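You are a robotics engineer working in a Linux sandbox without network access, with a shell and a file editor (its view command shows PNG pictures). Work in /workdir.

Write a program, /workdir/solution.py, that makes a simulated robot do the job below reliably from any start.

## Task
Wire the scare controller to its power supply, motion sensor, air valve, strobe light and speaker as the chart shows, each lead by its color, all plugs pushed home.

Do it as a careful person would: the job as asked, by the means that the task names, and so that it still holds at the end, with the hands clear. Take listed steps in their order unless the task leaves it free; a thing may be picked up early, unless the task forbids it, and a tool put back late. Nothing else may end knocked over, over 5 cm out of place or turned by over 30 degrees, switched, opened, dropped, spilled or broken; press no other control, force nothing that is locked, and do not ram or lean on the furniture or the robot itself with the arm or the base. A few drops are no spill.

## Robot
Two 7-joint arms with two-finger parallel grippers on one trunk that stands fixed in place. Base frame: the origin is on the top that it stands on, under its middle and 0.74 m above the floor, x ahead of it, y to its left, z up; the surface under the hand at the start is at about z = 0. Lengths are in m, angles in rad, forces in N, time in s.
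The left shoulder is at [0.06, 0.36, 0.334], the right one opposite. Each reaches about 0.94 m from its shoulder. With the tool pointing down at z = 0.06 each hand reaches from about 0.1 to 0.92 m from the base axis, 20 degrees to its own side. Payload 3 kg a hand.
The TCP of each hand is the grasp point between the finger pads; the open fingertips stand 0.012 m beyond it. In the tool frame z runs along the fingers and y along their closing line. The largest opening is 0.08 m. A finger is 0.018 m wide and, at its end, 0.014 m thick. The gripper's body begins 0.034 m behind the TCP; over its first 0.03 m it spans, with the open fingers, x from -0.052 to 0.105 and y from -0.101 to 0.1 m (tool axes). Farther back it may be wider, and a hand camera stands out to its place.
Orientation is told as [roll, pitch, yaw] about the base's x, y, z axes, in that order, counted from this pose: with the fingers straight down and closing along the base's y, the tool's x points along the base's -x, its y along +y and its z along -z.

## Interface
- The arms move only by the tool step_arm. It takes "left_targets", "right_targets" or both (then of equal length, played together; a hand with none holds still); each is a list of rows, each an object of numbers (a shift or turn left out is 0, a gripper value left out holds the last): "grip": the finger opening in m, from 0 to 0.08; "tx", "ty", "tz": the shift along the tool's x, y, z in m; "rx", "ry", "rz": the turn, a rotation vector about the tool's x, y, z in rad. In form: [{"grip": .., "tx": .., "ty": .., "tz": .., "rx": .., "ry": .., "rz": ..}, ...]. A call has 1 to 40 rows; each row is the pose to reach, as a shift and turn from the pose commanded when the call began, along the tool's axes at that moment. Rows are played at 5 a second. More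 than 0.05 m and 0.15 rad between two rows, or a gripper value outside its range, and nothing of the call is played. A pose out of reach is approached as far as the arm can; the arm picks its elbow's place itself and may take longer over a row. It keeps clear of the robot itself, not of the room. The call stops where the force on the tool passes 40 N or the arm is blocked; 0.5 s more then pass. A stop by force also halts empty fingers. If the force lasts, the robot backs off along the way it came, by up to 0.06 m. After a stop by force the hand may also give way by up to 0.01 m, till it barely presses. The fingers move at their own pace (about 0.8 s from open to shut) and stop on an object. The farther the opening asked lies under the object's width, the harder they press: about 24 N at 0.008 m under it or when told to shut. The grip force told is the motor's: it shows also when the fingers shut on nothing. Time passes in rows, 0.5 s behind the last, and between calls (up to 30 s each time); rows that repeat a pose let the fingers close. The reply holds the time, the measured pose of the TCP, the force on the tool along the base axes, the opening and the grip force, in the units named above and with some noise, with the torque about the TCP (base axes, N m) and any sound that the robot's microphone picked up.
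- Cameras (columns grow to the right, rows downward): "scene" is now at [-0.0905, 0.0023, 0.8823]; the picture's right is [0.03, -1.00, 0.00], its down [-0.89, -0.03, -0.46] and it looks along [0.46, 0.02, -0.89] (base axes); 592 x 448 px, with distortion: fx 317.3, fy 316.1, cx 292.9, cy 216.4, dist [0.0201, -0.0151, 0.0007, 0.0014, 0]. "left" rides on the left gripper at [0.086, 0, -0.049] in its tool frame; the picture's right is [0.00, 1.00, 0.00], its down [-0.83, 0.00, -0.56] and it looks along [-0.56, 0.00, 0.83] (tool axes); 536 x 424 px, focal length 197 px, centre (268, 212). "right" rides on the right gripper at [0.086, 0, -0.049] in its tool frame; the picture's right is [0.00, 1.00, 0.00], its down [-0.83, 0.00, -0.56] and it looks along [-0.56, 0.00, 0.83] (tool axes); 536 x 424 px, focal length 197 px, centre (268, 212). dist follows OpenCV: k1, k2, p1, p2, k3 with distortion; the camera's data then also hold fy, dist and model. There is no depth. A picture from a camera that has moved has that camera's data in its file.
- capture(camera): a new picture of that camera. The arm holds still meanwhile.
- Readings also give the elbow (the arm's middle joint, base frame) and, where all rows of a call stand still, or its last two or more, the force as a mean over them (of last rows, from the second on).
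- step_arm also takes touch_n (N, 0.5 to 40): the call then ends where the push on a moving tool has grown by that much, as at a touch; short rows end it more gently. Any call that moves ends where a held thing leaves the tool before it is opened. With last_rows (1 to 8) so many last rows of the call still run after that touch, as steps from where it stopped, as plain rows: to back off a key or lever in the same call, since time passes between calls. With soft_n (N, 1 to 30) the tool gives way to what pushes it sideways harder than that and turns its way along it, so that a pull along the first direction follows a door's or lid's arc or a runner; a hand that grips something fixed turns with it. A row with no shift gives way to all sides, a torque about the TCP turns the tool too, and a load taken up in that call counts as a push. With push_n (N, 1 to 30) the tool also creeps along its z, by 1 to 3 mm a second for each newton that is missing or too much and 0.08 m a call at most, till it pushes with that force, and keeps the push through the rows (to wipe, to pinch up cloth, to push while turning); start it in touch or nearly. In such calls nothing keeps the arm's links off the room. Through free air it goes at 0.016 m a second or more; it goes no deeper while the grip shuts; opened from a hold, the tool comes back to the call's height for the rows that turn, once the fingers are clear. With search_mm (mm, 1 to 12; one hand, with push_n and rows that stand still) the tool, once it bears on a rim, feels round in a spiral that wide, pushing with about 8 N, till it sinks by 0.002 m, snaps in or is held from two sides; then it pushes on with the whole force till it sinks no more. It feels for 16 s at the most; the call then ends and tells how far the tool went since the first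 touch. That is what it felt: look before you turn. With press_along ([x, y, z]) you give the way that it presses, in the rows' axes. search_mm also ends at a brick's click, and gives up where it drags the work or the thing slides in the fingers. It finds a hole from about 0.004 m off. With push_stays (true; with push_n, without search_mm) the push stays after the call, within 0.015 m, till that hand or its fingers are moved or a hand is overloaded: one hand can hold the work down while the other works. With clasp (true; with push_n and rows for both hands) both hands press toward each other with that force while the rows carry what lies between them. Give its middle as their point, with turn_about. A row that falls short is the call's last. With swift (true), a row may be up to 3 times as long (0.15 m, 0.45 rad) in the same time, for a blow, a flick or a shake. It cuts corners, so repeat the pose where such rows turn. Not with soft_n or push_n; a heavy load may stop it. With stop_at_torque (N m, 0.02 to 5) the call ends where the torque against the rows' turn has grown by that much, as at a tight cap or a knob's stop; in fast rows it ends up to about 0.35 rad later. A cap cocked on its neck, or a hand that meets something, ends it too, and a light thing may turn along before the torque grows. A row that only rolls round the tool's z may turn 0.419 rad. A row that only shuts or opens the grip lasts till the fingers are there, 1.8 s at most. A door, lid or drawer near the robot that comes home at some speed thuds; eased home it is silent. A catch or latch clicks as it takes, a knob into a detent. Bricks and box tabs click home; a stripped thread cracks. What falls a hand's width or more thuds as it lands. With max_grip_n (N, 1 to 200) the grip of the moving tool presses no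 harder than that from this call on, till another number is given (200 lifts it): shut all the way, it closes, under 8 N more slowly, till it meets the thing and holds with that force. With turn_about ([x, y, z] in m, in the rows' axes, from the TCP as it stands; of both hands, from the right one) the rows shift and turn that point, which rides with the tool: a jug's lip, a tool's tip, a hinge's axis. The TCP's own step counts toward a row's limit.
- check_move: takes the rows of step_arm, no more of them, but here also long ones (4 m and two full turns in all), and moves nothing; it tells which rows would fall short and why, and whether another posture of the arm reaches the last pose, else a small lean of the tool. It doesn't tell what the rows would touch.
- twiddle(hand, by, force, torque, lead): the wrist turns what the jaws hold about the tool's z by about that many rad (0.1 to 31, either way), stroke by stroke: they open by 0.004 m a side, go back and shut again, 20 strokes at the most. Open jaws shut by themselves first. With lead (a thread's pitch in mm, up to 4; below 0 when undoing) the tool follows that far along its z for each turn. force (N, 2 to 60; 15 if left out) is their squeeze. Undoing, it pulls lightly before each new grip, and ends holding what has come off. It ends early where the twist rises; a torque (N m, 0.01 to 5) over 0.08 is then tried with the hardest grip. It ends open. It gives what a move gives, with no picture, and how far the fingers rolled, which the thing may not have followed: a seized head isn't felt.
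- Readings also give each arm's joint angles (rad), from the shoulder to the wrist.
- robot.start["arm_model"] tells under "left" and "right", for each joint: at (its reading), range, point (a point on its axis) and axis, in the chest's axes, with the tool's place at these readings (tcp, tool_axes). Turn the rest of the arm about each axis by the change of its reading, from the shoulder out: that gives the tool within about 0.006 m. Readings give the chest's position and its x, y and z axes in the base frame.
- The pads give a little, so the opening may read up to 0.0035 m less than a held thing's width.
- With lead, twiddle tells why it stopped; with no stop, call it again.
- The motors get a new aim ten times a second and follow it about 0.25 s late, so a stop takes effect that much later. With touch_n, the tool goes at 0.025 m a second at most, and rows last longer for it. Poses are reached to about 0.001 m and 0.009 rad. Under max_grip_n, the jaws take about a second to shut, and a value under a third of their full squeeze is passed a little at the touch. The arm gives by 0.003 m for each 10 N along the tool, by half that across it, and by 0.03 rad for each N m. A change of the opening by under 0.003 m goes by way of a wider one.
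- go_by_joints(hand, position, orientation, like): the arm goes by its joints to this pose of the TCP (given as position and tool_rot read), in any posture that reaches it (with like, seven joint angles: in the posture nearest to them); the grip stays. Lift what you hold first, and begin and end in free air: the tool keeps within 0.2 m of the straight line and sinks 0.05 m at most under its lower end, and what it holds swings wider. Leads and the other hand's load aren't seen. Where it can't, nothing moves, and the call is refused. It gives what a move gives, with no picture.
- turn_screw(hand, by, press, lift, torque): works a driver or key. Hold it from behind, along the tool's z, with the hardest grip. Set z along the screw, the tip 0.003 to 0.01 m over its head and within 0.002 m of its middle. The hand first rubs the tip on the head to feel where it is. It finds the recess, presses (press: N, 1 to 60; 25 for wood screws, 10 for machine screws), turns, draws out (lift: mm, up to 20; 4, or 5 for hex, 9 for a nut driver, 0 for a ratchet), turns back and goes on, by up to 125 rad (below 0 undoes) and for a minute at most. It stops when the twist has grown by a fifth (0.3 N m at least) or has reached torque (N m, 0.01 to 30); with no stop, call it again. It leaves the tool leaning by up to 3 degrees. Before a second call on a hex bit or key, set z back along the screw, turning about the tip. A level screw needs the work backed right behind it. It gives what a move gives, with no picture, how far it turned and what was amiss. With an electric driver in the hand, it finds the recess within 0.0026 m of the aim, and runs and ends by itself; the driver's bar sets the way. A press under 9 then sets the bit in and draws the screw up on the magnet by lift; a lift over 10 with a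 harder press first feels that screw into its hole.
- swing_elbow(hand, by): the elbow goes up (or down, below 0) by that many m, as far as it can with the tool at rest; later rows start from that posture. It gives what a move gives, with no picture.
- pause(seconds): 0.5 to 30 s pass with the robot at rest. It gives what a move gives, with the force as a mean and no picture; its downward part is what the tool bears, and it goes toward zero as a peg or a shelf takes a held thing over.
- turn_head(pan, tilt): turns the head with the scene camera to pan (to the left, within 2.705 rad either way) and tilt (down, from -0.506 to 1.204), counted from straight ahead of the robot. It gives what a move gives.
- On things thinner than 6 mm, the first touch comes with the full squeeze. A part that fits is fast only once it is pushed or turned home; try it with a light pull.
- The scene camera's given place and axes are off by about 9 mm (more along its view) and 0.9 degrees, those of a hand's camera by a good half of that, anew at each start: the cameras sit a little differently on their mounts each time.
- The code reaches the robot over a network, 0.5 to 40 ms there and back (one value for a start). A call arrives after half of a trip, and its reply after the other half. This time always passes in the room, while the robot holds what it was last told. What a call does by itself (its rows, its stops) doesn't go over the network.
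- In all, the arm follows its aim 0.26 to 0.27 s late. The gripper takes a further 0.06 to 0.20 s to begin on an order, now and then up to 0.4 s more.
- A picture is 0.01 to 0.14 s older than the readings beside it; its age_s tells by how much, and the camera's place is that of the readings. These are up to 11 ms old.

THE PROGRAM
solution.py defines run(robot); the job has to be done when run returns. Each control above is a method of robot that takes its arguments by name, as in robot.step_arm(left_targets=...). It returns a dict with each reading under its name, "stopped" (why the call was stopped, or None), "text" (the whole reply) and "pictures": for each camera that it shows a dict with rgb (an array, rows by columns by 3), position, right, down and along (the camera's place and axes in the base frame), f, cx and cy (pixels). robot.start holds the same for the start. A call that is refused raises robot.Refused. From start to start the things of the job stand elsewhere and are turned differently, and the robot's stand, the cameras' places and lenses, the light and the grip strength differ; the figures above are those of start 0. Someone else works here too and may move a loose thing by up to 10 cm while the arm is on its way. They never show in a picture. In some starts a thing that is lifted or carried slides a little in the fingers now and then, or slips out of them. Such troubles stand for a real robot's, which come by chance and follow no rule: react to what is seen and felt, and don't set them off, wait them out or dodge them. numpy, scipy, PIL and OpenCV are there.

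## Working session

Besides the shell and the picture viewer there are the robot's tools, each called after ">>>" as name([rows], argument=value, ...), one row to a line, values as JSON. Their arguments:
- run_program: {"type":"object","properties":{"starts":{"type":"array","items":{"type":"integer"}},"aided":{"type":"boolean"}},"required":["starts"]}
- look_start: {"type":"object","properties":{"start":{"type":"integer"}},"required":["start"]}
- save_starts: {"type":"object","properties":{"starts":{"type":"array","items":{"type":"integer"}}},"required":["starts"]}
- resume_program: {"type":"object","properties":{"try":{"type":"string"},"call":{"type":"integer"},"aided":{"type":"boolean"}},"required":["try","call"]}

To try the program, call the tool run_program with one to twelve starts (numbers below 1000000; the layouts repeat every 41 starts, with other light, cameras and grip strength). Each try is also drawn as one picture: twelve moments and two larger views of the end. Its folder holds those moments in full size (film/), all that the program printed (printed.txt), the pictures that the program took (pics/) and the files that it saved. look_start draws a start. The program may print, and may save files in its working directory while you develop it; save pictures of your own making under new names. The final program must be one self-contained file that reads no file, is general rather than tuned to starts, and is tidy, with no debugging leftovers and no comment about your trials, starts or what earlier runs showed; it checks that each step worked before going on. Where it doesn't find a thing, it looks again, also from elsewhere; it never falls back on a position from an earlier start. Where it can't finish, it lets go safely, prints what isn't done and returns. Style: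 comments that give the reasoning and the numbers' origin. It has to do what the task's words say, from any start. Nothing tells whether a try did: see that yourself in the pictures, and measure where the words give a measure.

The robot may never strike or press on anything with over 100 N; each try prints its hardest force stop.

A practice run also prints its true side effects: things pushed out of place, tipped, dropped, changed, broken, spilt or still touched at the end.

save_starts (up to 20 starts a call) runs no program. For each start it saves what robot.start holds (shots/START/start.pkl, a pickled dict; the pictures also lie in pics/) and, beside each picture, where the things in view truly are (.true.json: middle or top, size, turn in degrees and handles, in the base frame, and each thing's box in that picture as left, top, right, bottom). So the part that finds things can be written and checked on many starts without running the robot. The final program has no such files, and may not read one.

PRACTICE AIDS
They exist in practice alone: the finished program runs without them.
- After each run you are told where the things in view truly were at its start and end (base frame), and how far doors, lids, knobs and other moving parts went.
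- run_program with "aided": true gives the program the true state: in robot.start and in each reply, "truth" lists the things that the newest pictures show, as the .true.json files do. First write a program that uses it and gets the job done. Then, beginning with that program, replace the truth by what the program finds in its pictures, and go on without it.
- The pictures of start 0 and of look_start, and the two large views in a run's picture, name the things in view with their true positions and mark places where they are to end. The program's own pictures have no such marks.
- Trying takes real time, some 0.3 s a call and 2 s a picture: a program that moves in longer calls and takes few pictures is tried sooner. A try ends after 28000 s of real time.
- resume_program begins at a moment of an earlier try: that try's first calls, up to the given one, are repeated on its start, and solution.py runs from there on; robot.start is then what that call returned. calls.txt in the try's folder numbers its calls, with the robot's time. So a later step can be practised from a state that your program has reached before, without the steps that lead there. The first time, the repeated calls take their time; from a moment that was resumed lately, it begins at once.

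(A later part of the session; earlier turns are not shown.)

View /workdir/runs/034_start240/film.png

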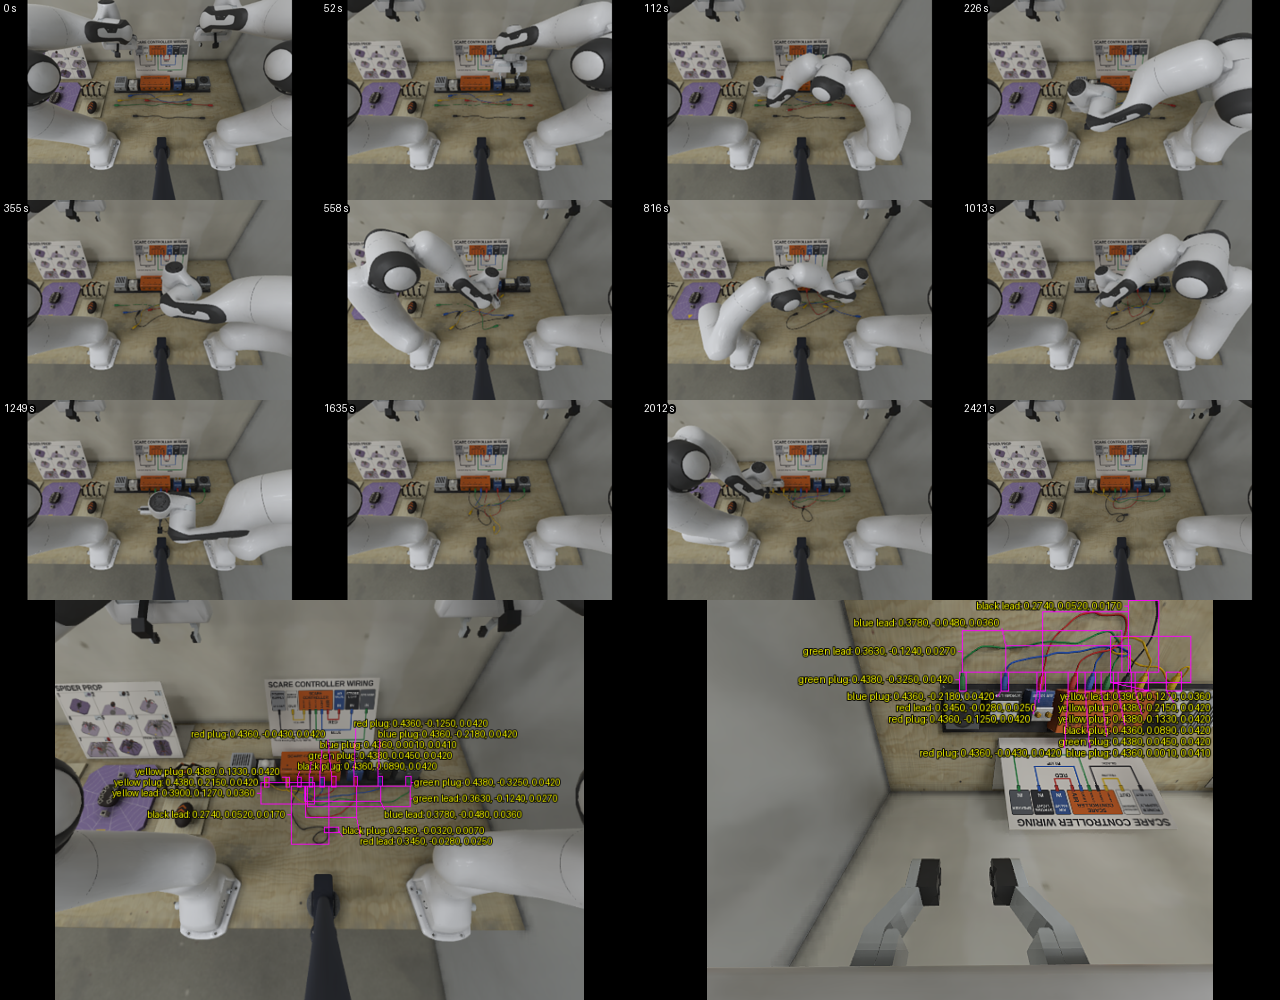

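```bash
cd /workdir && cat dev/p7_job.py
```

```text
# ---------------------------------------------------------------- the job
DOWNWARD = -0.594    # at this lean the hand's camera looks straight down
HOME_N = 20.0        # a plug that is well in line goes home with 9 N
ALL_SOCKETS = frozenset(range(len(SOCKETS)))


class Job:
    def __init__(self, robot):
        self.robot, self.reading = robot, robot.start
        self.hands = [Hand(self, "left", 1), Hand(self, "right", -1)]
        self.hand = None                 # the one at work; the other waits up at its side
        self.board = self.wiring = self.ways = None
        self.colour = None               # of the lead that is being dealt with
        self.taken_at = None             # the pose in which the held lead was picked up
        self.awkward = []                # the kinds of grasp that went wrong, and where
        self.tried = set()               # the sockets to which a plug has been brought,
        self.filled = set()              # those in which it sits,
        self.felt = set()                # those checked by touch since a lead was last moved,
        self.caught = set()              # and those whose plug is known to lie under a lead
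        self.mishaps = collections.Counter()
        # For each socket, the grasps that have failed on its plug where that lies now.
        self.failures = collections.defaultdict(collections.Counter)

    # ---- getting about
    def over_board(self, x, y, z, yaw=0.0, lean=0.0):
        return make_pose(self.board.to_base([x, y, z]), self.board.yaw + yaw, lean)

    def park(self, hand):
        if hand.pose[1] * hand.side < 0.0:
            hand.travel(make_pose([0.42, 0.06 * hand.side, 0.30]))
        hand.travel(make_pose([0.50, 0.33 * hand.side, 0.55]))

    def use(self, hand):
        """Only one arm at a time is over the bench, mostly on the other's side: there it has
        room to lean and turn, while close to its own base it has not."""
        if hand is not self.hand:
            if self.hand:
                self.park(self.hand)
            self.hand = hand
            hand.travel(make_pose([0.42, 0.06 * hand.side, 0.30]))

    def look_from(self, pose, hold=2):
        self.hand.try_move(pose, grip=0.08, hold=hold)
        return self.hand.look()

    # ---- learning the place
    def find_board(self):
        for hand in self.hands:
            self.park(hand)
        self.board = rough_board(View(self.robot.start["pictures"]["scene"]))
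        for pan in (0.0, 0.4, -0.4):
            if self.board is None:
                self.reading = self.robot.turn_head(pan=pan, tilt=1.05)
                picture = self.robot.capture(camera="scene")["pictures"]["scene"]
                self.board = rough_board(View(picture))
        if self.board is None:
            raise Trouble("the controller is not in sight")

    def sight_board(self, earlier, nudge):
        """Measure the board and this hand's camera mount on the empty sockets; gives the
        sightings.  A mount's shift shows only when the hand turns, hence the slanted views."""
        side, sightings = -self.hand.side, []
        for x, y, *rest in ((-0.05, 0.0, 0.15, 0.0, 0.2),
                            (-0.03, 0.04 * side, 0.115, -0.7 * side, 0.35),
                            (-0.10, 0.0, 0.11, 0.0, -0.2),
                            (-0.03, -0.04 * side, 0.115, 0.7 * side, 0.35),
                            (-0.04, 0.21 * side - 0.03, 0.11, 0.0, 0.3)):
            view = self.look_from(self.over_board(x - abs(nudge), y + nudge, *rest), hold=3)
            if not sightings:
                self.board = rough_board(view) or self.board
            sockets = sight_sockets(view, self.board, rough=not sightings)
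            if len(sockets) >= 3:
                sightings.append((self.hand.name, view.picture, sockets))
                self.board, mounts = adjust(self.board, earlier + sightings)
                dbg("sockets", list(sockets), self.board.origin, self.board.yaw, mounts[self.hand.name] * 1000)
                for hand in self.hands:
                    hand.mount = mounts[hand.name]
            elif not sightings:
                break                    # the other views are too low for a rough board
        return sightings

    def calibrate(self):
        sightings = []
        for hand in self.hands:
            hand.elbow_room = self.board.from_base(shoulder(hand.side))[1] > WALL_Y + 0.4
            self.use(hand)
            for nudge in (0.0, 0.015, -0.015, 0.03):
                hand.mount = np.zeros(6)
                fresh = self.sight_board(sightings, nudge)
                if len(fresh) >= 4:
                    break
                note("calibrating again")
                hand.rise()
            else:
                raise Trouble("too few sockets were seen to measure the board")
            sightings += fresh
            self.read_wiring()
        if self.wiring is None:
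            raise Trouble("the chart could not be read")
        self.ways = {socket: ways_to_socket(self.board, socket, self.hands)
                     for socket in ALL_SOCKETS}

    def read_wiring(self):
        for x, y in ((0.0, 0.0), (0.02, -0.04), (0.02, 0.04), (-0.03, 0.0)):
            if self.wiring is None:
                view = self.look_from(self.over_board(x, y, 0.24, 0.0, 0.7), 0)
                self.wiring = read_chart(view, self.board)

    def colour_of(self, socket):
        return next(colour for colour, sockets in self.wiring.items() if socket in sockets)

    def survey(self):
        """Two views from 0.3 m straight above cover the bench; a vain look shifts the next."""
        nudge = 0.03 * np.sin(2.0 * self.mishaps["look"])
        poses = [self.over_board(-0.03 - abs(nudge), y + nudge, HIGH_Z, 0.0, DOWNWARD)
                 for y in (0.13, -0.22)]
        for pose in poses:
            pose[1] = self.hand.side * max(self.hand.side * pose[1], -0.22)      # within reach
        poses.sort(key=lambda pose: abs(pose[1] - self.hand.pose[1]))
        self.hand.travel(poses[0])
        return [self.look_from(pose) for pose in poses]

    def look_down_on(self, point, first):
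        """A view from some 0.2 m straight above the point, by the first hand if it gets there;
        None if neither does."""
        hands = sorted(self.hands, key=lambda hand: hand is not first)
        for hand, turn, lean in itertools.product(hands, (0.0, 0.8, 1.6), (DOWNWARD, -0.3, 0.0)):
            pose = make_pose(point, -hand.side * turn, lean)
            pose = at_height(shifted(pose, -tool_axes(pose) @ CAMERA), 0.14)
            if (hand.reaches(pose, 0.015) and not hand.strain(pose)
                    and Obstacles(self.board).gap(pose, 0.08) > 0.01):
                self.use(hand)
                return self.look_from(pose)
        return None

    # ---- choosing
    def loose_ends(self, bench, colour):
        """(plug, socket) for the lead's free ends: the left plug goes to the left socket."""
        sockets = [socket for socket in self.wiring[colour] if socket not in self.filled]
        plugs = bench.plugs[colour][:len(sockets)]
        if len(plugs) < len(sockets):
            # A plug is hidden.  It is taken to lie where its cable goes out of sight.
            if plugs:
                start = plugs[0].place([-0.025, 0.0, 0.0])
            elif len(sockets) == 1:
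                mate = sum(self.wiring[colour]) - sockets[0]
                start = self.board.entry(mate)
            else:
                start = self.board.to_base(GRID.reshape(-1, 3)[bench.maps[colour].argmax()])
            course = bench.trace(colour, start)
            if len(course) < 20:
                return []
            dx, dy, _ = course[-1] - course[-10]
            end = Plug(colour, course[-1], turn_z(np.arctan2(dy, dx)))
            plugs = plugs + [end.changed([0.025, 0, 0, 0, 0, 0])]
        return list(zip(sorted(plugs, key=lambda plug: -plug.centre[1]), sockets))

    def fate_of_mate(self, mate, step):
        """What speaks against dealing with this end first, given the planner of the other.

        Past a bend of 0.1 m, the stiff cable pushes the other plug away, perhaps to where the
        hands can hardly take it.  Next to the board it would be pushed askew, so from there it
        is fetched beforehand.  From under a lead it is drawn more easily while this end is free.
        """
        plug = mate.plug
        before, after = (np.linalg.norm(plug.centre - end)
                         for end in (step.plug.centre, self.board.entry(step.socket)))
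        pushed = before - after - 0.10
        cost = 3.0 * max(pushed, 0.0) + 1.5 * (abs(plug.place([pushed, 0.0, 0.0])[1]) > 0.36)
        if step.place is None:
            cost += max(3.0 * (self.board.depth(plug.centre) < 0.06),
                        3.8 * (mate.pinned_at is not None))
        return cost

    def overhung(self, points, colour, depth, margin=0.0):
        """Whether this lead would hang over the points, up to this depth, once it is plugged
        in: it leaves each socket straight ahead, and then bends toward the other."""
        x, y, _ = self.board.from_base(points).T
        inward = [(y - SOCKET_Y[socket]) * way for socket, way in zip(self.wiring[colour], (-1, 1))
                  if socket not in self.filled]
        return (-x < depth) & np.any(abs(np.array(inward) - 0.012) < 0.052 + margin, axis=0)

    def make_room(self, bench, ends):
        """A step that fetches another lead's plug from where the present lead will hang, or
        None.  So near the board, the fingers could hardly get at it afterwards, least of all
        before the controller, which five leads leave side by side.  This comes before any move
        of the present lead, which thus stays on top."""
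        for colour in ends:
            for plug, socket in ends[colour] if colour != self.colour else ():
                tries = self.mishaps[socket, "moved"] + sum(self.failures[socket].values())
                depth = 0.15 if abs(self.board.from_base(plug.centre)[1]) < 0.11 else 0.115
                if plug.match and tries < 3 and self.overhung(plug.centre, self.colour, depth):
                    step = Planner(self, bench, plug, socket, self.colour).lay_elsewhere()
                    dbg("room", colour, socket, plug.centre, step and (round(float(step.cost), 2), step.grasp.kind, step.grasp.hand.name, step.place))
                    if step and step.cost < 3.0:
                        return step
        return None

    def choose(self, bench):
        ends = {colour: self.loose_ends(bench, colour) for colour, sockets in self.wiring.items()
                if not self.filled.issuperset(sockets)}

        courses = {colour: bench.course(*(plug for plug, _ in pair))
                   for colour, pair in ends.items() if len(pair) == 2}

        # One lead is finished before the next, unless it keeps giving trouble: taken by turns,
        # they would get braided.  So would a lead that is lifted from under a loose one.  Of
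        # the others, the one nearest the board goes first, while no plugs stand out above it.
        def urgency(colour):
            above = [other for other in courses if colour in courses and other != colour
                     and bench.lies_over(courses[other], courses[colour])]
            dbg("above", colour, above)
            depths = [self.board.depth(plug.centre) for plug, _ in ends[colour]]
            return (self.mishaps[colour] // 7, self.filled.isdisjoint(self.wiring[colour]),
                    len(above), colour != self.colour, min(depths, default=1.0))

        for colour in sorted(ends, key=urgency):
            steps = []
            planners = [Planner(self, bench, plug, socket) for plug, socket in ends[colour]]
            for planner in planners:
                step = planner.best_step()
                if step:
                    step.cost += sum(self.fate_of_mate(mate, step)
                                     for mate in planners if mate is not planner)
                    steps.append(step)
                plug, socket = planner.plug, planner.socket  # dbg(
                dbg("option", colour, socket, plug.centre, round(np.degrees(plug.yaw)), "m%.2f c%.2f" % (plug.match, plug.covered), "pinned", planner.pinned_at, planner.crossed, step and (round(float(step.cost), 2), step.grasp.kind, step.grasp.hand.name, step.place))
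            if steps:
                self.colour = colour
                return self.make_room(bench, ends) or min(steps, key=lambda step: step.cost)
        return None

    def plan(self, views):
        """The next step, or None.  Once leads hang in the air, only a view from straight above
        shows what lies under them, so the choice is thought over again with such views."""
        for looks in range(4):
            bench = Bench(views, self.board)
            step = self.choose(bench)
            if step:
                things = [(step.plug, 0.15), (step.thing, 0.3)] if self.filled else []
            else:
                things = [(plug, 0.15) for colour in HUES
                          for plug, _ in self.loose_ends(bench, colour)]
            unsure = [thing.centre for thing, most in things
                      if min(view.slant(thing.centre) for view in views) > most]
            if not unsure or looks == 3:
                break
            view = self.look_down_on(unsure[0], step.grasp.hand if step else self.hand)
            if view is None:
                note("no top view")
                break
            views = views + [view]
        return step

    # ---- handling
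    def aim(self, step, views):
        """The thing to be taken, as the close views show it."""
        thing = step.thing
        if step.grasp.kind == CABLE:
            patch = patch_of(np.linspace(-0.012, 0.012, 13), np.linspace(-0.008, 0.008, 33))
            own = views[-1].sample(views[-1].shares[thing.colour], thing.place(patch))
            if (own.max(axis=1) > 0.5).mean() < 0.5:
                raise Trouble("the cable is not where it was")
            along, across, _ = patch.reshape(-1, 3).T
            slope, aside = np.polyfit(along, across, 1, w=own.ravel())
            return thing.changed([0.0, aside, 0.0, 0.0, 0.0, np.clip(slope, -0.1, 0.1)])
        # One view can't tell height from distance; two, from different heights, can.
        spread = (0.003, 0.003, 0.002, 0.2, 0.1, 0.1) if len(views) > 1 else LYING
        guess = Plug(thing.colour, [*thing.centre[:2], 0.0075], turn_z(thing.yaw))
        plug = fit_plug(views, guess, spread)
        dbg("aim", len(views), plug.centre, np.degrees([plug.yaw, np.arcsin(plug.axes[2, 0])]), "m%.2f c%.2f" % (plug.match, plug.covered), truth_near(plug))
        if plug.match < 0.6 or np.linalg.norm(plug.centre - thing.centre) > 0.012:
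            raise Trouble("the plug is not where it was")
        plug.centre[2] = max(plug.centre[2], PLUG_HALF_WIDTH)
        return plug

    @staticmethod
    def way_up(step, pose):
< truncated lines 281-283 >
...        at_height(shifted(pose, -0.015 * step.thing.axes[:, 0]), CARRY_Z)]

    def check_reach(self, step):
        """Ask the robot itself whether the arm can make the whole step."""
        hand, pose = self.hand, step.grasp.pose(step.thing, step.yaw)
        route = [shifted(pose, [0.0, 0.0, 0.09]), pose]
        if step.place is None:
            held = in_tool_axes(step.thing, pose)
            route += [*self.way_up(step, pose), self.inspection_pose(step.socket)] + [
                socket_pose(self.board, step.socket, held, gap, step.roll)
                for gap in (STAND_OFF, -0.003)]
        else:
            route += [step.place, at_height(step.place, CARRY_Z)]
        # Its rows are rotation vectors, which can't tell turns of more than half a circle.
        yaws = np.array(route)[:, 3]
        if max(abs(yaws - hand.pose[3])) > 2.5:
            midway = at_height(route[0], 0.15)
            midway[3] = (min(yaws) + max(yaws)) / 2
            hand.try_move(midway)
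        if not hand.can_follow(*route):
            self.failures[step.socket][step.grasp.kind, hand] += 1
            raise Trouble("the arm can't make that move")

    def take(self, step):
        """Come straight down on the thing, looking twice, and shut.  Gives it in tool axes."""
        hand, grasp, thing = self.hand, step.grasp, step.thing
        pose = grasp.pose(thing, step.yaw)
        views, route = [], [at_height(pose, 0.13)]
        for height in (0.09, 0.032):
            hand.move(*route, shifted(pose, [0.0, 0.0, height]), grip=grasp.opening, hold=2)
            views.append(hand.look())
            thing = self.aim(step, views)
            pose, route = grasp.pose(thing, step.yaw), []
        hand.move(shifted(pose, [0.0, 0.0, 0.017]))
        # A cable or a plug's ends give the fingers only 3 or 4 mm to hold: these go by touch.
        deeper = 0.002 if grasp.kind in (ALONG, CABLE) else 0.0
        above = hand.lower(shifted(pose, [0.0, 0.0, -deeper]), 3.0) - deeper
        least, most = HELD_WIDTH[grasp.kind]
        if grasp.kind == CABLE and 0.0025 < above < 0.005:
            # A finger stands on another cable; this one may lie high enough all the same.
            note("high hold")
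            hand.move(shifted(hand.pose, [0.0, 0.0, 0.0005]))
        elif above > min(0.003, 0.0065 - grasp.low):
            raise Trouble("a finger landed on something")
        if grasp.kind == CABLE and np.linalg.norm(thing.centre - step.plug.centre) < 0.04:
            most = 0.016                 # the sleeve will do as well
        self.felt.clear()
        hand.grip(0.0 if grasp.kind == CABLE else PLUG_GRIP)
        held = in_tool_axes(thing, hand.pose)
        # Turning between the pads, a plug may wedge against the board: the hand gives way.
        force = hand.read("ft_force")
        if np.linalg.norm(force[:2]) > SNAG_N:
            note("wedged", force)
            hand.try_move(shifted(hand.pose, 0.001 * np.r_[np.clip(force[:2], -15, 15), 2.0]))
        if not least < hand.width < most:
            raise Trouble(f"the fingers shut to {hand.width:.4f} m")
        self.taken_at = hand.pose
        return held

    def try_carry(self, step, *waypoints, **options):
        """Move with the lead in hand, slowly enough to stop when it snags on another; tells
        whether it got through.  A lead that keeps snagging is in the end drawn a little harder,
        even if that loosens a plug, which is then pressed home again."""
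        limit = SNAG_N + np.clip(2.0 * self.mishaps[step.socket, "snag"] - 2.0, 0.0, 6.0)
        if self.hand.try_move(*waypoints, step=0.02, touch_n=float(limit), **options):
            return True
        if "force on the tool" not in (self.reading["stopped"] or ""):
            raise Trouble(self.reading["stopped"] or "a pose is out of reach")
        return False

    def carry(self, step, *waypoints, **options):
        if not self.try_carry(step, *waypoints, **options):
            self.caught.add(step.socket)
            self.mishaps[step.socket, "snag"] += 1
            raise Trouble("it snagged on something")

    def lay_down(self, step):
        hand, lift = self.hand, step.grasp.lift
        self.mishaps[step.socket, "moved"] += 1
        self.caught.discard(step.socket)
        if step.grasp.kind != CABLE:
            self.carry(step, shifted(hand.pose, lift), shifted(step.place, lift))
        elif not self.try_carry(step, shifted(hand.pose, lift), shifted(step.place, lift)):
            # Going low, the fingers may have run into a lead that hangs: they step over it.
            note("stepping over")
            height = hand.pose[2] + 0.03
            back = shifted(hand.pose, 0.1 * (self.taken_at - hand.pose)[:3] * [1, 1, 0])
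            hand.move(back)
            self.carry(step, at_height(back, height), at_height(step.place, height))
        hand.try_move(shifted(step.place, [0.0, 0.0, 0.014]), step=0.02)
        hand.lower(shifted(step.place, [0.0, 0.0, 0.001]))
        hand.grip(step.grasp.opening)
        self.failures[step.socket].clear()

    def inspection_pose(self, socket, attempt=0):
        """In front of the socket, tipped so that the held plug shows against the bench.  What
        lies there may blur its outline, so each further attempt has another background."""
        y = SOCKET_Y[socket] - 0.035 * attempt * np.copysign(1.0, SOCKET_Y[socket] + 0.01)
        pose = self.over_board(-0.11 - 0.015 * attempt, y, CARRY_Z, 0.0, -0.5)
        for _ in range(30):
            if self.hand.reaches(pose, 0.005):
                break
            pose[1] -= 0.01 * np.sign(pose[1])
        return pose

    def inspect(self, step, held):
        """How the plug sits between the fingers now (to 0.8 mm and a degree), in tool axes."""
        view, pose = self.hand.look(), self.hand.pose
        axes = tool_axes(pose)
        # The pads centre and square the plug; it can only slide and tip between them.
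        tip = np.arctan2(held.axes[2, 0], -held.axes[0, 0])
        square = Rotation.from_euler("y", tip).as_matrix() @ DOWN
        guess = Plug(held.colour, pose[:3] + axes @ (held.centre * [1, 0, 1]), axes @ square)
        plug = fit_plug([view], guess, (0.002, 0.0005, 0.003, 0.2, 0.12, 0.02), held=True)
        dbg("held", held.centre, np.degrees(tip), "prior", truth_near(guess), "seen", truth_near(plug), "m%.2f c%.2f" % (plug.match, plug.covered))
        if plug.covered > 0.12:
            self.caught.add(step.socket)
            raise Trouble("another lead hangs over the plug")
        return in_tool_axes(plug if plug.match > 0.75 else guess, pose)

    def heard_snap(self):
        return any("snap" in sounds for sounds in self.reading["text"].split("heard:")[1:])

    def push(self, step, held):
        """Push the held plug into the socket; tells whether it was heard to snap in."""
        hand = self.hand

        def at(gap):
            return socket_pose(self.board, step.socket, held, gap, step.roll, tilt)

        # The hand leans as the plug has tipped in it; a socket forgives up to 0.08 rad.
        for tilt in (0.0, 0.04, -0.04, 0.08, -0.08):
            if -0.15 < at(0.0)[4] < 0.55 and Obstacles(self.board).gap(at(0.0), 0.024) > 0.0:
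                break
        else:
            raise Trouble("the plug has tipped too far in the fingers")
        # The joints stop a little beyond their aim, so the hand ends 1 mm off, each time in the
        # same way if it goes on in the same direction: it closes in along the pin, in stages.
        self.carry(step, at_height(at(0.04), 0.09), at(0.04))
        hand.move(at(0.03))
        hand.move(at(STAND_OFF))
        self.tried.add(step.socket)
        # The first touch is light: a firm push on the rim would tip the plug in the fingers.
        hand.try_move(at(-0.002), step=0.002, touch_n=5.0)
        dbg("pushed", (at(0)[:3] - hand.pose[:3]) * 1000, self.heard_snap())
        if not hand.holding:
            raise Trouble("the plug has slipped from the fingers")
        snapped = self.heard_snap()
        hand.press(heading(self.board.yaw), HOME_N, **({} if snapped else {"search_mm": 6.0}))
        dbg("searched", (at(0)[:3] - hand.pose[:3]) * 1000, self.heard_snap())
        if snapped or self.heard_snap():
            return True
        note("missed", ((at(0)[:3] - hand.pose[:3]) * 1000).round())
        hand.try_move(shifted(hand.pose, -0.016 * heading(self.board.yaw)), step=0.005)
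        return False

    def plug_in(self, step, held):
        hand, route = self.hand, self.way_up(step, self.hand.pose)
        for attempt in range(3):
            self.carry(step, *route, self.inspection_pose(step.socket, attempt), hold=1)
            held = self.inspect(step, held)
            if self.push(step, held):
                self.filled.add(step.socket)
                self.caught.discard(step.socket)
                self.failures[step.socket].clear()
                hand.withdraw(0.026)
                return
            if not hand.holding:
                break
            route = [at_height(hand.pose, CARRY_Z)]
        raise Trouble("the plug did not go in")

    def press_home(self, socket):
        """Feel for the plug in this socket and push it home: a tug on a lead can draw a plug
        out by a few millimetres, without a sound and hardly to be seen."""
        ways = self.ways[socket]
        hand, lean = min(ways, key=lambda way: ways[way][1] + abs(way[1] - LEAN)
                         + 0.1 * (way[0] is not self.hand))
        retries = min(self.mishaps[socket, "press"], 2)
        self.mishaps[socket, "press"] += 1
        self.use(hand)
        # Held 5 mm farther back than for plugging in, it has room to be pushed by 10 mm.  If a
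        # cable is in the fingers' way, they next come down closer together and farther back.
        opening, back = 0.028 - 0.003 * retries, 0.005 + 0.006 * retries
        pose = socket_pose(self.board, socket, well_held(lean), back, ways[hand, lean][0])
        hand.move(at_height(pose, CARRY_Z), shifted(pose, [0.0, 0.0, 0.018]), grip=opening)
        if hand.lower(pose) > 0.004:
            raise Trouble("a finger landed on something")
        hand.grip(PLUG_GRIP)
        self.filled.discard(socket)
        if 0.011 < hand.width < 0.020:                       # up to its width across corners
            self.filled.add(socket)
            hand.press(heading(self.board.yaw), HOME_N)
            dbg("pressed", socket, (hand.pose - pose)[:3] * 1000, self.heard_snap())
            if self.heard_snap(): note("reseated", socket)  # dbg(
        else: note("absent", socket)  # dbg(
        self.felt.add(socket)
        del self.mishaps[socket, "press"]
        hand.withdraw(opening)

    def let_go(self):
        """Put a lead that is still held back where it lay, open, and lift the hand clear."""
        hand, spot, self.taken_at = self.hand, self.taken_at, None
        if hand.holding and spot is not None:
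            above = shifted(spot, [0.0, 0.0, 0.014])
            at_socket = (hand.pose[2] > 0.04 and self.board.depth(hand.pose[:3]) < 0.07
                         and np.linalg.norm((hand.pose - spot)[:2]) > 0.02)
            height = CARRY_Z if at_socket else max(hand.pose[2], above[2])
            hand.try_move(at_height(hand.pose, height), at_height(spot, height), above,
                          step=0.02, touch_n=3 * SNAG_N)
            hand.lower(at_height(hand.pose, spot[2] + 0.001))
        if hand.holding or hand.width < 0.01:
            hand.grip(min(hand.width + 0.008, 0.08))
        hand.rise()

    def carry_out(self, step):
        note("step", self.reading["clock"], step.thing.colour, step.socket, step.grasp.kind, step.grasp.hand.name[0], "in" if step.place is None else "move", round(step.cost, 2))
        dbg(step.grasp, step.yaw, step.roll)
        try:
            self.use(step.grasp.hand)
            self.check_reach(step)
            held = self.take(step)
            if step.place is None:
                self.plug_in(step, held)
            else:
                self.lay_down(step)
        except (Trouble, self.robot.Refused) as trouble:
            print(f"Once more for the {step.plug.colour} lead: {trouble}")
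            self.failures[step.socket][step.grasp.kind] += 1
            self.mishaps[step.plug.colour] += 1
            self.awkward.append((step.grasp.kind, step.thing.centre))

    def work(self):
        """One look at the bench and what follows from it; tells whether anything is left to do."""
        views = self.survey()
        doubtful = [socket for socket in self.tried - self.felt if self.mishaps[socket, "doubt"] < 3
                    and shows_seated(views, self.board, socket, self.colour_of(socket))
                    != (socket in self.filled)]
        if doubtful: note("doubt", doubtful)  # dbg(
        self.mishaps.update((socket, "doubt") for socket in doubtful)
        if not doubtful and self.filled != ALL_SOCKETS and self.mishaps["look"] < 6:
            step = self.plan(views)
            if step:
                self.carry_out(step)
            else:
                note("no step")
                self.mishaps["look"] += 1
            return True
        # Each hand begins at the far end, so that the other is needed only for the last few.
        sockets = doubtful or [s for s in self.filled - self.felt if self.mishaps[s, "press"] < 3]
        sockets.sort(reverse=self.hand.side > 0)
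        for socket in sockets:
            self.press_home(socket)
        return bool(sockets)

    def wire(self):
        for _ in range(80):              # an easy bench takes about 20 rounds
            if enough(self): return  # dbg(
            try:
                if not self.work():
                    return
            except (Trouble, self.robot.Refused) as trouble:
                print(f"Looking again: {trouble}")
            except (ValueError, cv2.error) as error:         # a fit had too little to go on
                print(f"Looking again, from elsewhere: {error}")
                self.mishaps["look"] += 1
            self.let_go()


def run(robot):
    job = Job(robot)
    try:
        job.find_board()
        job.calibrate()
        job.wire()
    except (Trouble, robot.Refused) as trouble:
        print(f"Stopped: {trouble}")
    try:
        if job.hand:
            job.let_go()
            job.park(job.hand)
    except (Trouble, robot.Refused) as trouble:
        print(f"The arm could not be parked: {trouble}")
    if job.wiring is None:
        print("Not done: no lead has been plugged in.")
        return
    for socket in sorted(ALL_SOCKETS - (job.filled & job.felt)):
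        state = "has not been pressed home" if socket in job.filled else "is not plugged in"
        print(f"Not done: the {job.colour_of(socket)} plug for socket {socket + 1} "
              f"from the left {state}.")
    if job.filled & job.felt == ALL_SOCKETS:
        print("All ten plugs sit where the chart shows them, and each was pressed home.")
```

```bash
cd /workdir && cat dev/p6_plan.py
```

```text
# ---------------------------------------------------------------- planning
STAND_OFF = 0.020    # from a plug's body to the device before the push: the longer pins are 14 mm
ACROSS, REVERSED, ALONG, ASKEW, CABLE = "across", "reversed", "along", "askew", "cable"
# What the opening reads with a good hold: a plug is 14 by 30 mm, a cable 3.5 mm thick.
HELD_WIDTH = {ACROSS: (0.011, 0.016), REVERSED: (0.011, 0.016), ALONG: (0.011, 0.035),
              ASKEW: (0.011, 0.06), CABLE: (0.001, 0.0055)}
# This gives the full squeeze on a plug, yet crushes no cable if the plug escapes the fingers.
PLUG_GRIP = 0.005


@functools.lru_cache(None)
def hand_outline(opening):
    """Points on the hand's underside, in tool axes."""
    inner = opening / 2

    def both_sides(xs, ys, z):
        return [(x, side * y, z) for x in xs for y in ys for side in (1, -1)]

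    return np.array(
        both_sides((-0.009, 0.0, 0.009), inner + np.array([0.0, 0.007, 0.014]), 0.012)  # fingers
        + both_sides((-0.009, 0.009), [inner + 0.016], -0.008)
        + both_sides((-0.011, 0.011), [inner + 0.022], -0.02)
        + both_sides((-0.018, 0.018), np.linspace(0.0, 0.101, 11), -0.034)              # palm
        + both_sides((-0.032, 0.032), np.linspace(0.0, 0.104, 5), -0.06)
        + both_sides([-0.052], (0.0, 0.02), -0.045)                                     # its nose
        + both_sides(np.linspace(0.03, 0.104, 7), (0.0, 0.012, 0.024), -0.036))         # camera


class Obstacles:
    """Boxes that stand on the bench, each turned about the vertical."""

    def __init__(self, board, filled=(), plugs=()):
        self.boxes = []
        for box in FIXTURES:
            self.add(board.origin, board.yaw, box)
        for socket in filled:            # with the stiff first piece of its cable
            self.add(board.socket(socket), board.yaw, ((-0.05, 0.0), (-0.008, 0.008), (0, 0.0495)))
        for side in (1, -1):             # the arms' bases, with the room that they are given
            self.add(shoulder(side), 0.0, ((-0.2, 0.095), (-0.095, 0.095), (0, 0.4)))
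        self.add(np.zeros(3), 0.0, ((-0.2, 0.06), (-0.055, 0.055), (0, 1.0)))        # the mast
        for plug in plugs:
            top = plug.centre[2] + 0.008
            self.add(plug.centre, plug.yaw, ((-0.016, 0.016), (-0.0078, 0.0078), (0, top)))
            self.add(plug.centre, plug.yaw, ((-0.028, 0.028), (-0.003, 0.003), (0, top - 0.005)))
        self.boxes = np.array(self.boxes)

    def add(self, origin, yaw, box):
        middle = origin + turn_z(yaw) @ np.mean(box, axis=1)
        halves = np.ptp(box[:2], axis=1) / 2
        self.boxes.append([*middle[:2], np.cos(yaw), np.sin(yaw), *halves, box[2][1]])

    def gap(self, pose, opening):
        """The least room between the hand and any of them; below 0 they touch."""
        points = pose[:3] + hand_outline(opening) @ tool_axes(pose).T
        x, y, cos, sin, half_x, half_y, top = self.boxes.T[:, :, None]
        dx, dy = points[:, 0] - x, points[:, 1] - y
        return np.maximum.reduce([abs(dx * cos + dy * sin) - half_x,
                                  abs(dy * cos - dx * sin) - half_y, points[:, 2] - top]).min()


@dataclasses.dataclass
class Grasp:
    """One way to take a plug, or its cable.

    ACROSS takes the body by its sides with the pin ahead: only so can it be plugged in.  The
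    hand is 0.2 m long in the way it closes, so next to the board or in a crowd that doesn't
    fit; then the plug is first laid elsewhere, taken REVERSED, ALONG its body, ASKEW or by its
    CABLE.
    """
    hand: Hand
    kind: str
    turn: float                          # from the plug's heading to the tool's
    lean: float
    opening: float
    low: float = 0.0015                  # from the bench up to the fingertips
    offset: tuple = (0.0, 0.0)           # of the fingers from its middle, along the tool's x and y
    cost: float = 0.0

    def pose(self, plug, near):
        """The pose in which the fingers shut; near is a yaw that settles the whole turns."""
        pose = make_pose(plug.centre, near + wrap(plug.yaw + self.turn - near), self.lean)
        if self.kind == ALONG:           # the fingertips rest on the pin and the sleeve
            up = 0.003
        else:
            radius = 0.002 if self.kind == CABLE else PLUG_HALF_WIDTH
            # They stay low on a plug that is propped up: held too high, it would squirt out.
            tips = max(self.low - plug.centre[2], min(self.low, 0.0015) - radius)
            edge = (0.009 + self.offset[0]) * np.sin(self.lean)      # of the leaning tips
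            up = (tips + edge) / np.cos(self.lean)
        return shifted(pose, tool_axes(pose) @ [*self.offset, -0.012 - up])

    @property
    def lift(self):
        """A plug is lifted over the leads that hang from the sockets; a cable is drawn along."""
        return [0.0, 0.0, 0.018 if self.kind == CABLE else 0.055]

    def shut(self):
        """The grasp as it is once the pads have squared the thing between them."""
        if self.kind == ALONG:
            return self
        return dataclasses.replace(self, turn=np.pi * round(self.turn / np.pi))


@dataclasses.dataclass
class Step:
    """Take the thing (the plug, or a spot on its cable); then plug it in, or lay it down."""
    cost: float
    grasp: Grasp
    plug: Plug
    thing: Plug
    yaw: float                           # of the tool as it takes hold
    socket: int
    place: np.ndarray = None             # the tool's pose for laying it down
    roll: float = 0.0                    # of the tool at the socket


def in_tool_axes(plug, pose):
    axes = tool_axes(pose)
    return Plug(plug.colour, (plug.centre - pose[:3]) @ axes, axes.T @ plug.axes)


def well_held(lean):
    """A plug as it sits in the hand when all went as planned, in tool axes."""
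    flat = Plug(None, [0.0, 0.0, PLUG_HALF_WIDTH], np.eye(3))
    return in_tool_axes(flat, Grasp(None, ACROSS, 0.0, lean, 0.0).pose(flat, 0.0))


def socket_pose(board, socket, held, gap, roll, tilt=0.0):
    """The tool's pose with the held plug (given in tool axes) gap short of home, its pin
    level or raised by the tilt."""
    lean = np.arctan2(held.axes[2, 0], -held.axes[0, 0]) + tilt
    pose = make_pose(board.socket(socket), board.yaw, lean, roll)
    pin = tool_axes(pose) @ held.place([PLUG_HALF_LENGTH + 0.006, 0.0, 0.0])
    return shifted(pose, (0.006 - gap) * heading(board.yaw) - pin)


def ways_to_socket(board, socket, hands):
    """{(hand, lean): (roll, cost)}: with which least roll about the pin each of them gets there.

    A roll brings the wrist nearer to the shoulder, but the palm's corner down to the other plugs.
    That corner is round, and so has some 5 mm more room than the outline tells.
    """
    bare, wired = Obstacles(board), Obstacles(board, set(range(len(SOCKETS))) - {socket})
    ways = {}
    for hand, lean in itertools.product(hands, (LEAN, 0.17, 0.35, 0.09)):
        for roll in -hand.side * np.arange(0.0, 0.37, 0.02):
            poses = [socket_pose(board, socket, well_held(lean), gap, roll)
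                     for gap in (0.0, STAND_OFF)]
            if all(hand.reaches(pose) and bare.gap(pose, 0.024) > 0.002
                   and wired.gap(pose, 0.024) > -0.0035 for pose in poses):
                ways[hand, lean] = roll, abs(roll) + 0.4 * hand.strain(poses[1])
                break
    return ways


class Planner:
    """Chooses the next step for one plug, given the bench as it lies.

    Costs are rough odds of a mishap, scaled so that laying a plug elsewhere costs about 1.
    """

    def __init__(self, job, bench, plug, socket, yields_to=None):
        self.job, self.board, self.bench = job, job.board, bench
        self.yields_to = yields_to       # the colour of a lead that is to be plugged in first
        self.plug, self.socket, self.ways = plug, socket, job.ways[socket]
        self.failures, self.moves = job.failures[socket], job.mishaps[socket, "moved"]
        self.loose = [p for plugs in bench.plugs.values() for p in plugs if p is not plug]
        self.obstacles = Obstacles(self.board, job.filled, self.loose)
        left, right = job.wiring[plug.colour]
        self.side, mate = (1, right) if socket == left else (-1, left)
        # The lead's far end: the other socket, the other plug, or out of sight.
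        self.anchored = mate in job.filled
        self.far_end = next((p.centre for p in self.loose if p.colour == plug.colour), None)
        if self.anchored:
            self.far_end = self.board.entry(mate)
        self.course = bench.trace(plug.colour, plug.place([-0.025, 0.0, 0.0]), self.far_end)
        if lengths_along(self.course)[-1] < CABLE_LENGTH[plug.colour] - 0.08:    # a short cut
            self.course = max(self.course, bench.follow(plug), key=len)
        self.others = [colour for colour in HUES if colour != plug.colour]
        self.arches = [colour for colour in self.others if job.filled & set(job.wiring[colour])]
        # Lifted from under a lead that is plugged in, a plug would hook it and pull it out.
        crossings = list(bench.crossings(plug, self.course, self.arches))
        around = plug.place(patch_of(np.arange(-0.08, 0.04, CELL), np.arange(-0.04, 0.04, CELL)))
        held_down = socket in job.caught or plug.covered > 0.1       # also by one that runs along
        if held_down and bench.cables(around, self.arches).mean() > 0.005:
            crossings.append(0.04)
        self.pinned_at = max(crossings, default=None)
        self.crossed = len(bench.crossings(plug, self.course, self.others)) > 0

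    def holds(self, grasp, thing, margin=0.0):
        """The tool's poses (they differ by whole turns) in which this grasp is clear to make."""
        poses = [grasp.pose(thing, self.side * quarters * np.pi / 2) for quarters in (1, -3)]
        poses = [pose for pose in poses if grasp.hand.reaches(pose, margin)
                 and grasp.hand.reaches(at_height(pose, CARRY_Z), margin)]
        least = margin + (0.0005 if grasp.kind == ALONG else 0.0015)
        return poses if poses and self.obstacles.gap(poses[0], grasp.opening) > least else []

    def loops(self, yaw):
        """Whether a plug that is taken at this yaw is turned to the board the wrong way round.
        That lays a loop in its cable, which may get between the plug and the socket."""
        return self.side * yaw < -np.pi / 2

    def in_the_way(self, grasp, thing):
        """The cost of the cables that lie where the fingers come down and close."""
        pose, inner = grasp.pose(thing, 0.0), grasp.opening / 2

        def share(nearest, colours, steepness=8):
            across = np.arange(nearest, inner + 0.017, 0.002)
            tips = patch_of(np.arange(-0.01, 0.011, 0.002), np.r_[across, -across], 0.012)
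            found = self.bench.cables(pose[:3] + tips @ tool_axes(pose).T, colours)
            return min(0.7, steepness * found.mean()) + 2 * found.mean()

        if grasp.kind == CABLE:
            # The fingertips must get down to the bench, except just behind the plug: there the
            # cable is still high enough to be taken over another that lies flat.
            raised = np.linalg.norm(thing.centre - self.plug.centre) < 0.04
            return max((1.0 if raised else 3.0) * share(0.0, self.others, 20),
                       3.0 * share(0.0, self.arches, 20), 2.0 * share(inner, [thing.colour]))
        if grasp.kind == ALONG:
            return max(0.4 * share(0.014, self.others), share(0.014, self.arches))
        if grasp.kind == ASKEW:
            return max(share(0.007, self.others), 2.0 * share(0.007, self.arches))
        # Fingertips 4.5 mm up pass over a lying cable, though not over one that hangs.
        lying = max(share(0.007, self.others), share(0.0105, [thing.colour]))
        return max((0.4 if grasp.low > 0.004 else 2.0) * lying, share(0.007, self.arches))

    def rate(self, grasp, thing):
        """The grasp's steps without their sequel, with what speaks against them as cost."""
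        poses = self.holds(grasp, thing)
        if not poses:
            return []
        cost = (grasp.cost + self.in_the_way(grasp, thing)
                + 0.3 * (self.obstacles.gap(poses[0], grasp.opening) < 0.003)
                + 0.1 * (grasp.hand is not self.job.hand)
                + 0.5 * self.failures[grasp.kind] + self.failures[grasp.kind, grasp.hand])
        cost += sum(kind == grasp.kind and np.linalg.norm(spot - thing.centre) < 0.02
                    for kind, spot in self.job.awkward)
        if grasp.kind == ASKEW:          # as it is turned, its pin may swing against the board
            swing = 0.029 * abs(np.cos(poses[0][3] - self.board.yaw))
            cost += 1.0 * (self.board.depth(thing.centre) - swing < 0.012)
        if grasp.kind != CABLE:
            cost += max(4.0 * (self.pinned_at is not None), 2.0 * (thing.covered > 0.05),
                        0.6 * self.crossed)
        return [Step(cost + grasp.hand.strain(pose), grasp, self.plug, thing, pose[3], self.socket)
                for pose in poses]

    @staticmethod
    def by_the_sides(hand, kind, lean):
        """A low hold is the better one: held high, a plug tips when its pin meets the rim."""
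        turn = 0.0 if kind == ACROSS else np.pi
        return [Grasp(hand, kind, turn, lean, opening, low, (0.0, aside),
                      abs(lean - LEAN) + 60 * (low - 0.0015) + 10 * (0.028 - opening + abs(aside)))
                for opening, aside in ((0.028, 0.0), (0.022, 0.0), (0.024, 0.002), (0.024, -0.002))
                for low in (0.0015, 0.0045)]

    @staticmethod
    def by_the_ends(hand, turn):
        """Up to 0.2 rad off the plug's axis, the pads hold its end faces.  Farther off, they
        would ride up over its round corners; so there they go down beside the pin and the
        cable, which takes a wider opening, and they turn the plug as they close."""
        off = np.arcsin(abs(np.cos(turn)))
        if off < 0.21:
            kind, opening, cost = ALONG, 0.040, 0.3 + 1.5 * off
        elif 0.36 < off < 1.3:
            opening = round(np.clip(0.014 + 0.026 / np.tan(off), 0.034, 0.08), 3)
            kind, cost = ASKEW, 0.3 + 12 * opening
        else:
            return []
        return [Grasp(hand, kind, turn, lean, opening, 0.003, (back, 0.0),
                      cost + 0.2 * lean + 30 * abs(back))
                for lean in (0.09, 0.25, 0.33, 0.40) for back in (0.0, -0.003, 0.003, 0.0055)]

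    def plug_in(self):
        """The best step that takes the plug straight to its socket, or None."""
        steps = []
        for (hand, lean), (roll, cost) in self.ways.items() if self.plug.match else ():
            for grasp in self.by_the_sides(hand, ACROSS, lean):
                for step in self.rate(grasp, self.plug):
                    step.roll = roll
                    step.cost += cost + 1.2 * self.loops(step.yaw)
                    steps.append(step)
        return min(steps, key=lambda step: step.cost, default=None)

    def ready(self, centre, yaw):
        """Whether a plug that lay there could be taken to its socket, with room to spare."""
        plug = Plug(None, centre, turn_z(yaw))
        return any(not self.loops(pose[3]) for hand, lean in self.ways
                   if lean == LEAN or (hand, LEAN) not in self.ways
                   for pose in self.holds(Grasp(hand, ACROSS, 0.0, lean, 0.034), plug, 0.008))

    def spots(self, trailing):
        """(cost, centre, yaw) of the best places to lay the plug down, the cheapest first."""
        plug = self.plug
        grid = patch_of(np.arange(-0.34, -0.09, 0.015), np.arange(-0.40, 0.35, 0.015))
        centres = self.board.to_base(grid.reshape(-1, 3)) + [0.0, 0.0, PLUG_HALF_WIDTH]

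        def near(point, reach):
            return np.linalg.norm(centres - point, axis=1, keepdims=True) < reach

        shift = (centres - plug.centre)[:, :2]
        distance = np.linalg.norm(shift, axis=1, keepdims=True)
        if trailing:                     # a dragged plug ends up pointing back the way it came
            yaws = np.arctan2(-shift[:, 1:], -shift[:, :1])
            cost = 9.0 * (distance < 0.06)
            if self.pinned_at is not None:                   # straight back, and well clear
                cost += abs(wrap(yaws - plug.yaw)) + 9.0 * (distance < self.pinned_at + 0.06)
        else:
            turns = np.linspace(-0.9, 0.9, 7)
            yaws = np.tile(plug.yaw + turns, (len(centres), 1))
            cost = 0.35 * abs(turns) + 9.0 * (distance < 0.03)
        cost += 2.0 * distance
        if self.far_end is not None:
            span = np.linalg.norm((centres - self.far_end)[:, :2], axis=1, keepdims=True)
            if self.anchored:            # it must not get taut
                cost += 9.0 * (span > CABLE_LENGTH[plug.colour] - 0.07)
            else:                        # the stiff cable would push its other plug away
                pushed = np.linalg.norm((plug.centre - self.far_end)[:2]) - span
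                cost += 2.0 * np.maximum(pushed - 0.03, 0)
        along = heading(yaws)
        aside = np.cross([0.0, 0.0, 1.0], along)
        under = [self.bench.cables(centres[:, None] + x * along + y * aside, self.others)
                 for x in np.linspace(-0.024, 0.024, 5) for y in np.linspace(-0.028, 0.028, 15)]
        cost += 5.0 * np.mean(under, axis=0)
        for other in self.loose:
            cost += 9.0 * near(other.centre, 0.04)
        if self.yields_to:
            cost += 2.0 * self.job.overhung(centres, self.yields_to, 0.25, 0.01)[:, None]
        for kind, spot in self.job.awkward:
            cost += 0.6 * (kind == ACROSS) * near(spot, 0.06)
        good, makeshift = [], []
        for flat in np.argsort(cost, axis=None):
            at = np.unravel_index(flat, cost.shape)
            if cost[at] > 5.0 or len(good) == 60:
                break
            centre, yaw = centres[at[0]], yaws[at]
            # Let go, the springy cable turns the plug part of the way back to where it would
            # point by itself; a lead bends over some 0.25 m when its end is moved sideways.
            free = plug.yaw + np.arctan((centre - plug.centre) @ plug.axes[:, 1] / 0.25)
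            back = 0.0 if trailing else 0.6 * wrap(free - yaw)
            if all(self.ready(centre, yaw + t) for t in (min(back, 0) - 0.15, max(back, 0) + 0.15)):
                good.append((cost[at], centre, yaw))
            elif trailing and self.pinned_at is not None:    # freed, even if it needs another move
                makeshift.append((cost[at] + 1.0, centre, yaw))
        return sorted(good + makeshift[:150], key=lambda spot: spot[0])

    def plug_holds(self):
        """The best step, still without its place, of each sort of grasp on the plug itself."""
        for hand in self.job.hands:
            sorts = [self.by_the_sides(hand, kind, lean)
                     for kind in (ACROSS, REVERSED) for lean in (LEAN, 0.09)]
            facing = self.board.yaw - self.plug.yaw
            turns = [*(facing + np.linspace(-0.16, 0.16, 5)),
                     *(eighths * np.pi / 4 for eighths in (-3, -2, -1, 1, 2, 3))]
            for grasps in sorts + [self.by_the_ends(hand, turn) for turn in turns]:
                rated = [step for grasp in grasps for step in self.rate(grasp, self.plug)]
                if rated and self.plug.match:
                    yield min(rated, key=lambda step: step.cost), 0.0

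    def cable_holds(self):
        """The best steps that take the cable, each with how far behind the plug they take it."""
        course, colour = self.course, self.plug.colour
        behind = 0.025 + lengths_along(course)
        own = self.bench.maps[colour][self.bench.cell(course)]
        rated = []
        for i in range(3, len(course) - 6, 2):
            # Behind a plug in its socket the cable hangs in the air for about 0.1 m.
            hanging = self.anchored and behind[i] > CABLE_LENGTH[colour] - 0.08
            if hanging or own[i - 3:i + 4].min() < 0.15 or behind[i] < (self.pinned_at or 0) + 0.02:
                continue
            dx, dy, _ = course[max(i - 5, 0)] - course[i + 5]
            spot = Plug(colour, [*course[i, :2], 0.002], turn_z(np.arctan2(dy, dx)))
            # A lead that runs under or beside this one would be taken along with it.
            strip = spot.place(patch_of(np.arange(-0.026, 0.027, CELL), (-0.004, 0.0, 0.004)))
            cost = 0.8 + 3.0 * behind[i] + 3.0 * self.bench.cables(strip, self.others).mean()
            # Where the hand has no room to close across the cable, it closes at a slant.
            for slant in (0.0, 0.5, 0.9):
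                opening = round(0.011 + 0.023 * np.tan(slant), 3)
                grasps = [Grasp(hand, CABLE, turn, 0.0, opening, 0.0, cost=cost + 0.5 * slant)
                          for hand in self.job.hands
                          for turn in {slant, -slant, np.pi + slant, np.pi - slant}]
                steps = [step for grasp in grasps for step in self.rate(grasp, spot)]
                rated += [(step, behind[i]) for step in steps]
                if steps:
                    break
        return sorted(rated, key=lambda pair: pair[0].cost)[:40]

    def sweep(self, start, end):
        """The cost of leads that hang from their sockets in the way of fingers going low."""
        fingers = np.linspace(-0.02, 0.02, 11)
        points = np.linspace(start, end, 12)[:, None, None] + patch_of(fingers, fingers)
        hanging = self.bench.cables(points, self.arches) * (self.board.depth(points) < 0.14)
        return 1.5 * min(1.0, 30 * hanging.mean())

    def way_is_clear(self, step, place):
        grasp = step.grasp
        way = np.linspace(grasp.pose(step.thing, step.yaw), place, 6)[1:-1]
        return self.obstacles.gap(place, grasp.opening) > 0.003 and all(
            self.obstacles.gap(shifted(pose, grasp.lift), 0.0) > 0.0 for pose in way)

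    def lay_elsewhere(self):
        """The best step that brings the plug to where it can be taken to its socket, or None."""
        spots = [self.spots(trailing) for trailing in (False, True)]
        best = None
        for step, behind in [*self.plug_holds(), *self.cable_holds()]:
            grasp = step.grasp
            trailing = grasp.kind == CABLE and (behind > 0.075 or self.pinned_at is not None)
            for cost, centre, yaw in spots[bool(trailing)]:
                if best and step.cost + cost >= best.cost:
                    break
                middle = [*(centre - behind * heading(yaw))[:2], step.thing.centre[2]]
                place = grasp.shut().pose(Plug(None, middle, turn_z(yaw)), step.yaw)
                spare = CABLE_LENGTH[self.plug.colour] - behind - 0.05
                if self.anchored and np.linalg.norm(middle - self.far_end) > spare:
                    continue
                if grasp.hand.reaches(place, 0.02) and self.way_is_clear(step, place):
                    cost += step.cost + grasp.hand.strain(place)
                    if grasp.kind == CABLE:
                        cost += self.sweep(step.thing.centre, middle)
                    if not best or cost < best.cost:
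                        best = dataclasses.replace(step, cost=cost, place=place)
        return best

    def best_step(self):
        """Plug it in if that is easy; each move that it has had makes the choice less choosy."""
        direct = self.plug_in()
        if direct and direct.cost < 0.8 + 0.4 * self.moves:
            return direct
        moved = self.lay_elsewhere()
        if moved:
            moved.cost += 0.8 + 0.3 * self.moves
        return min(filter(None, (direct, moved)), key=lambda step: step.cost, default=None)
```

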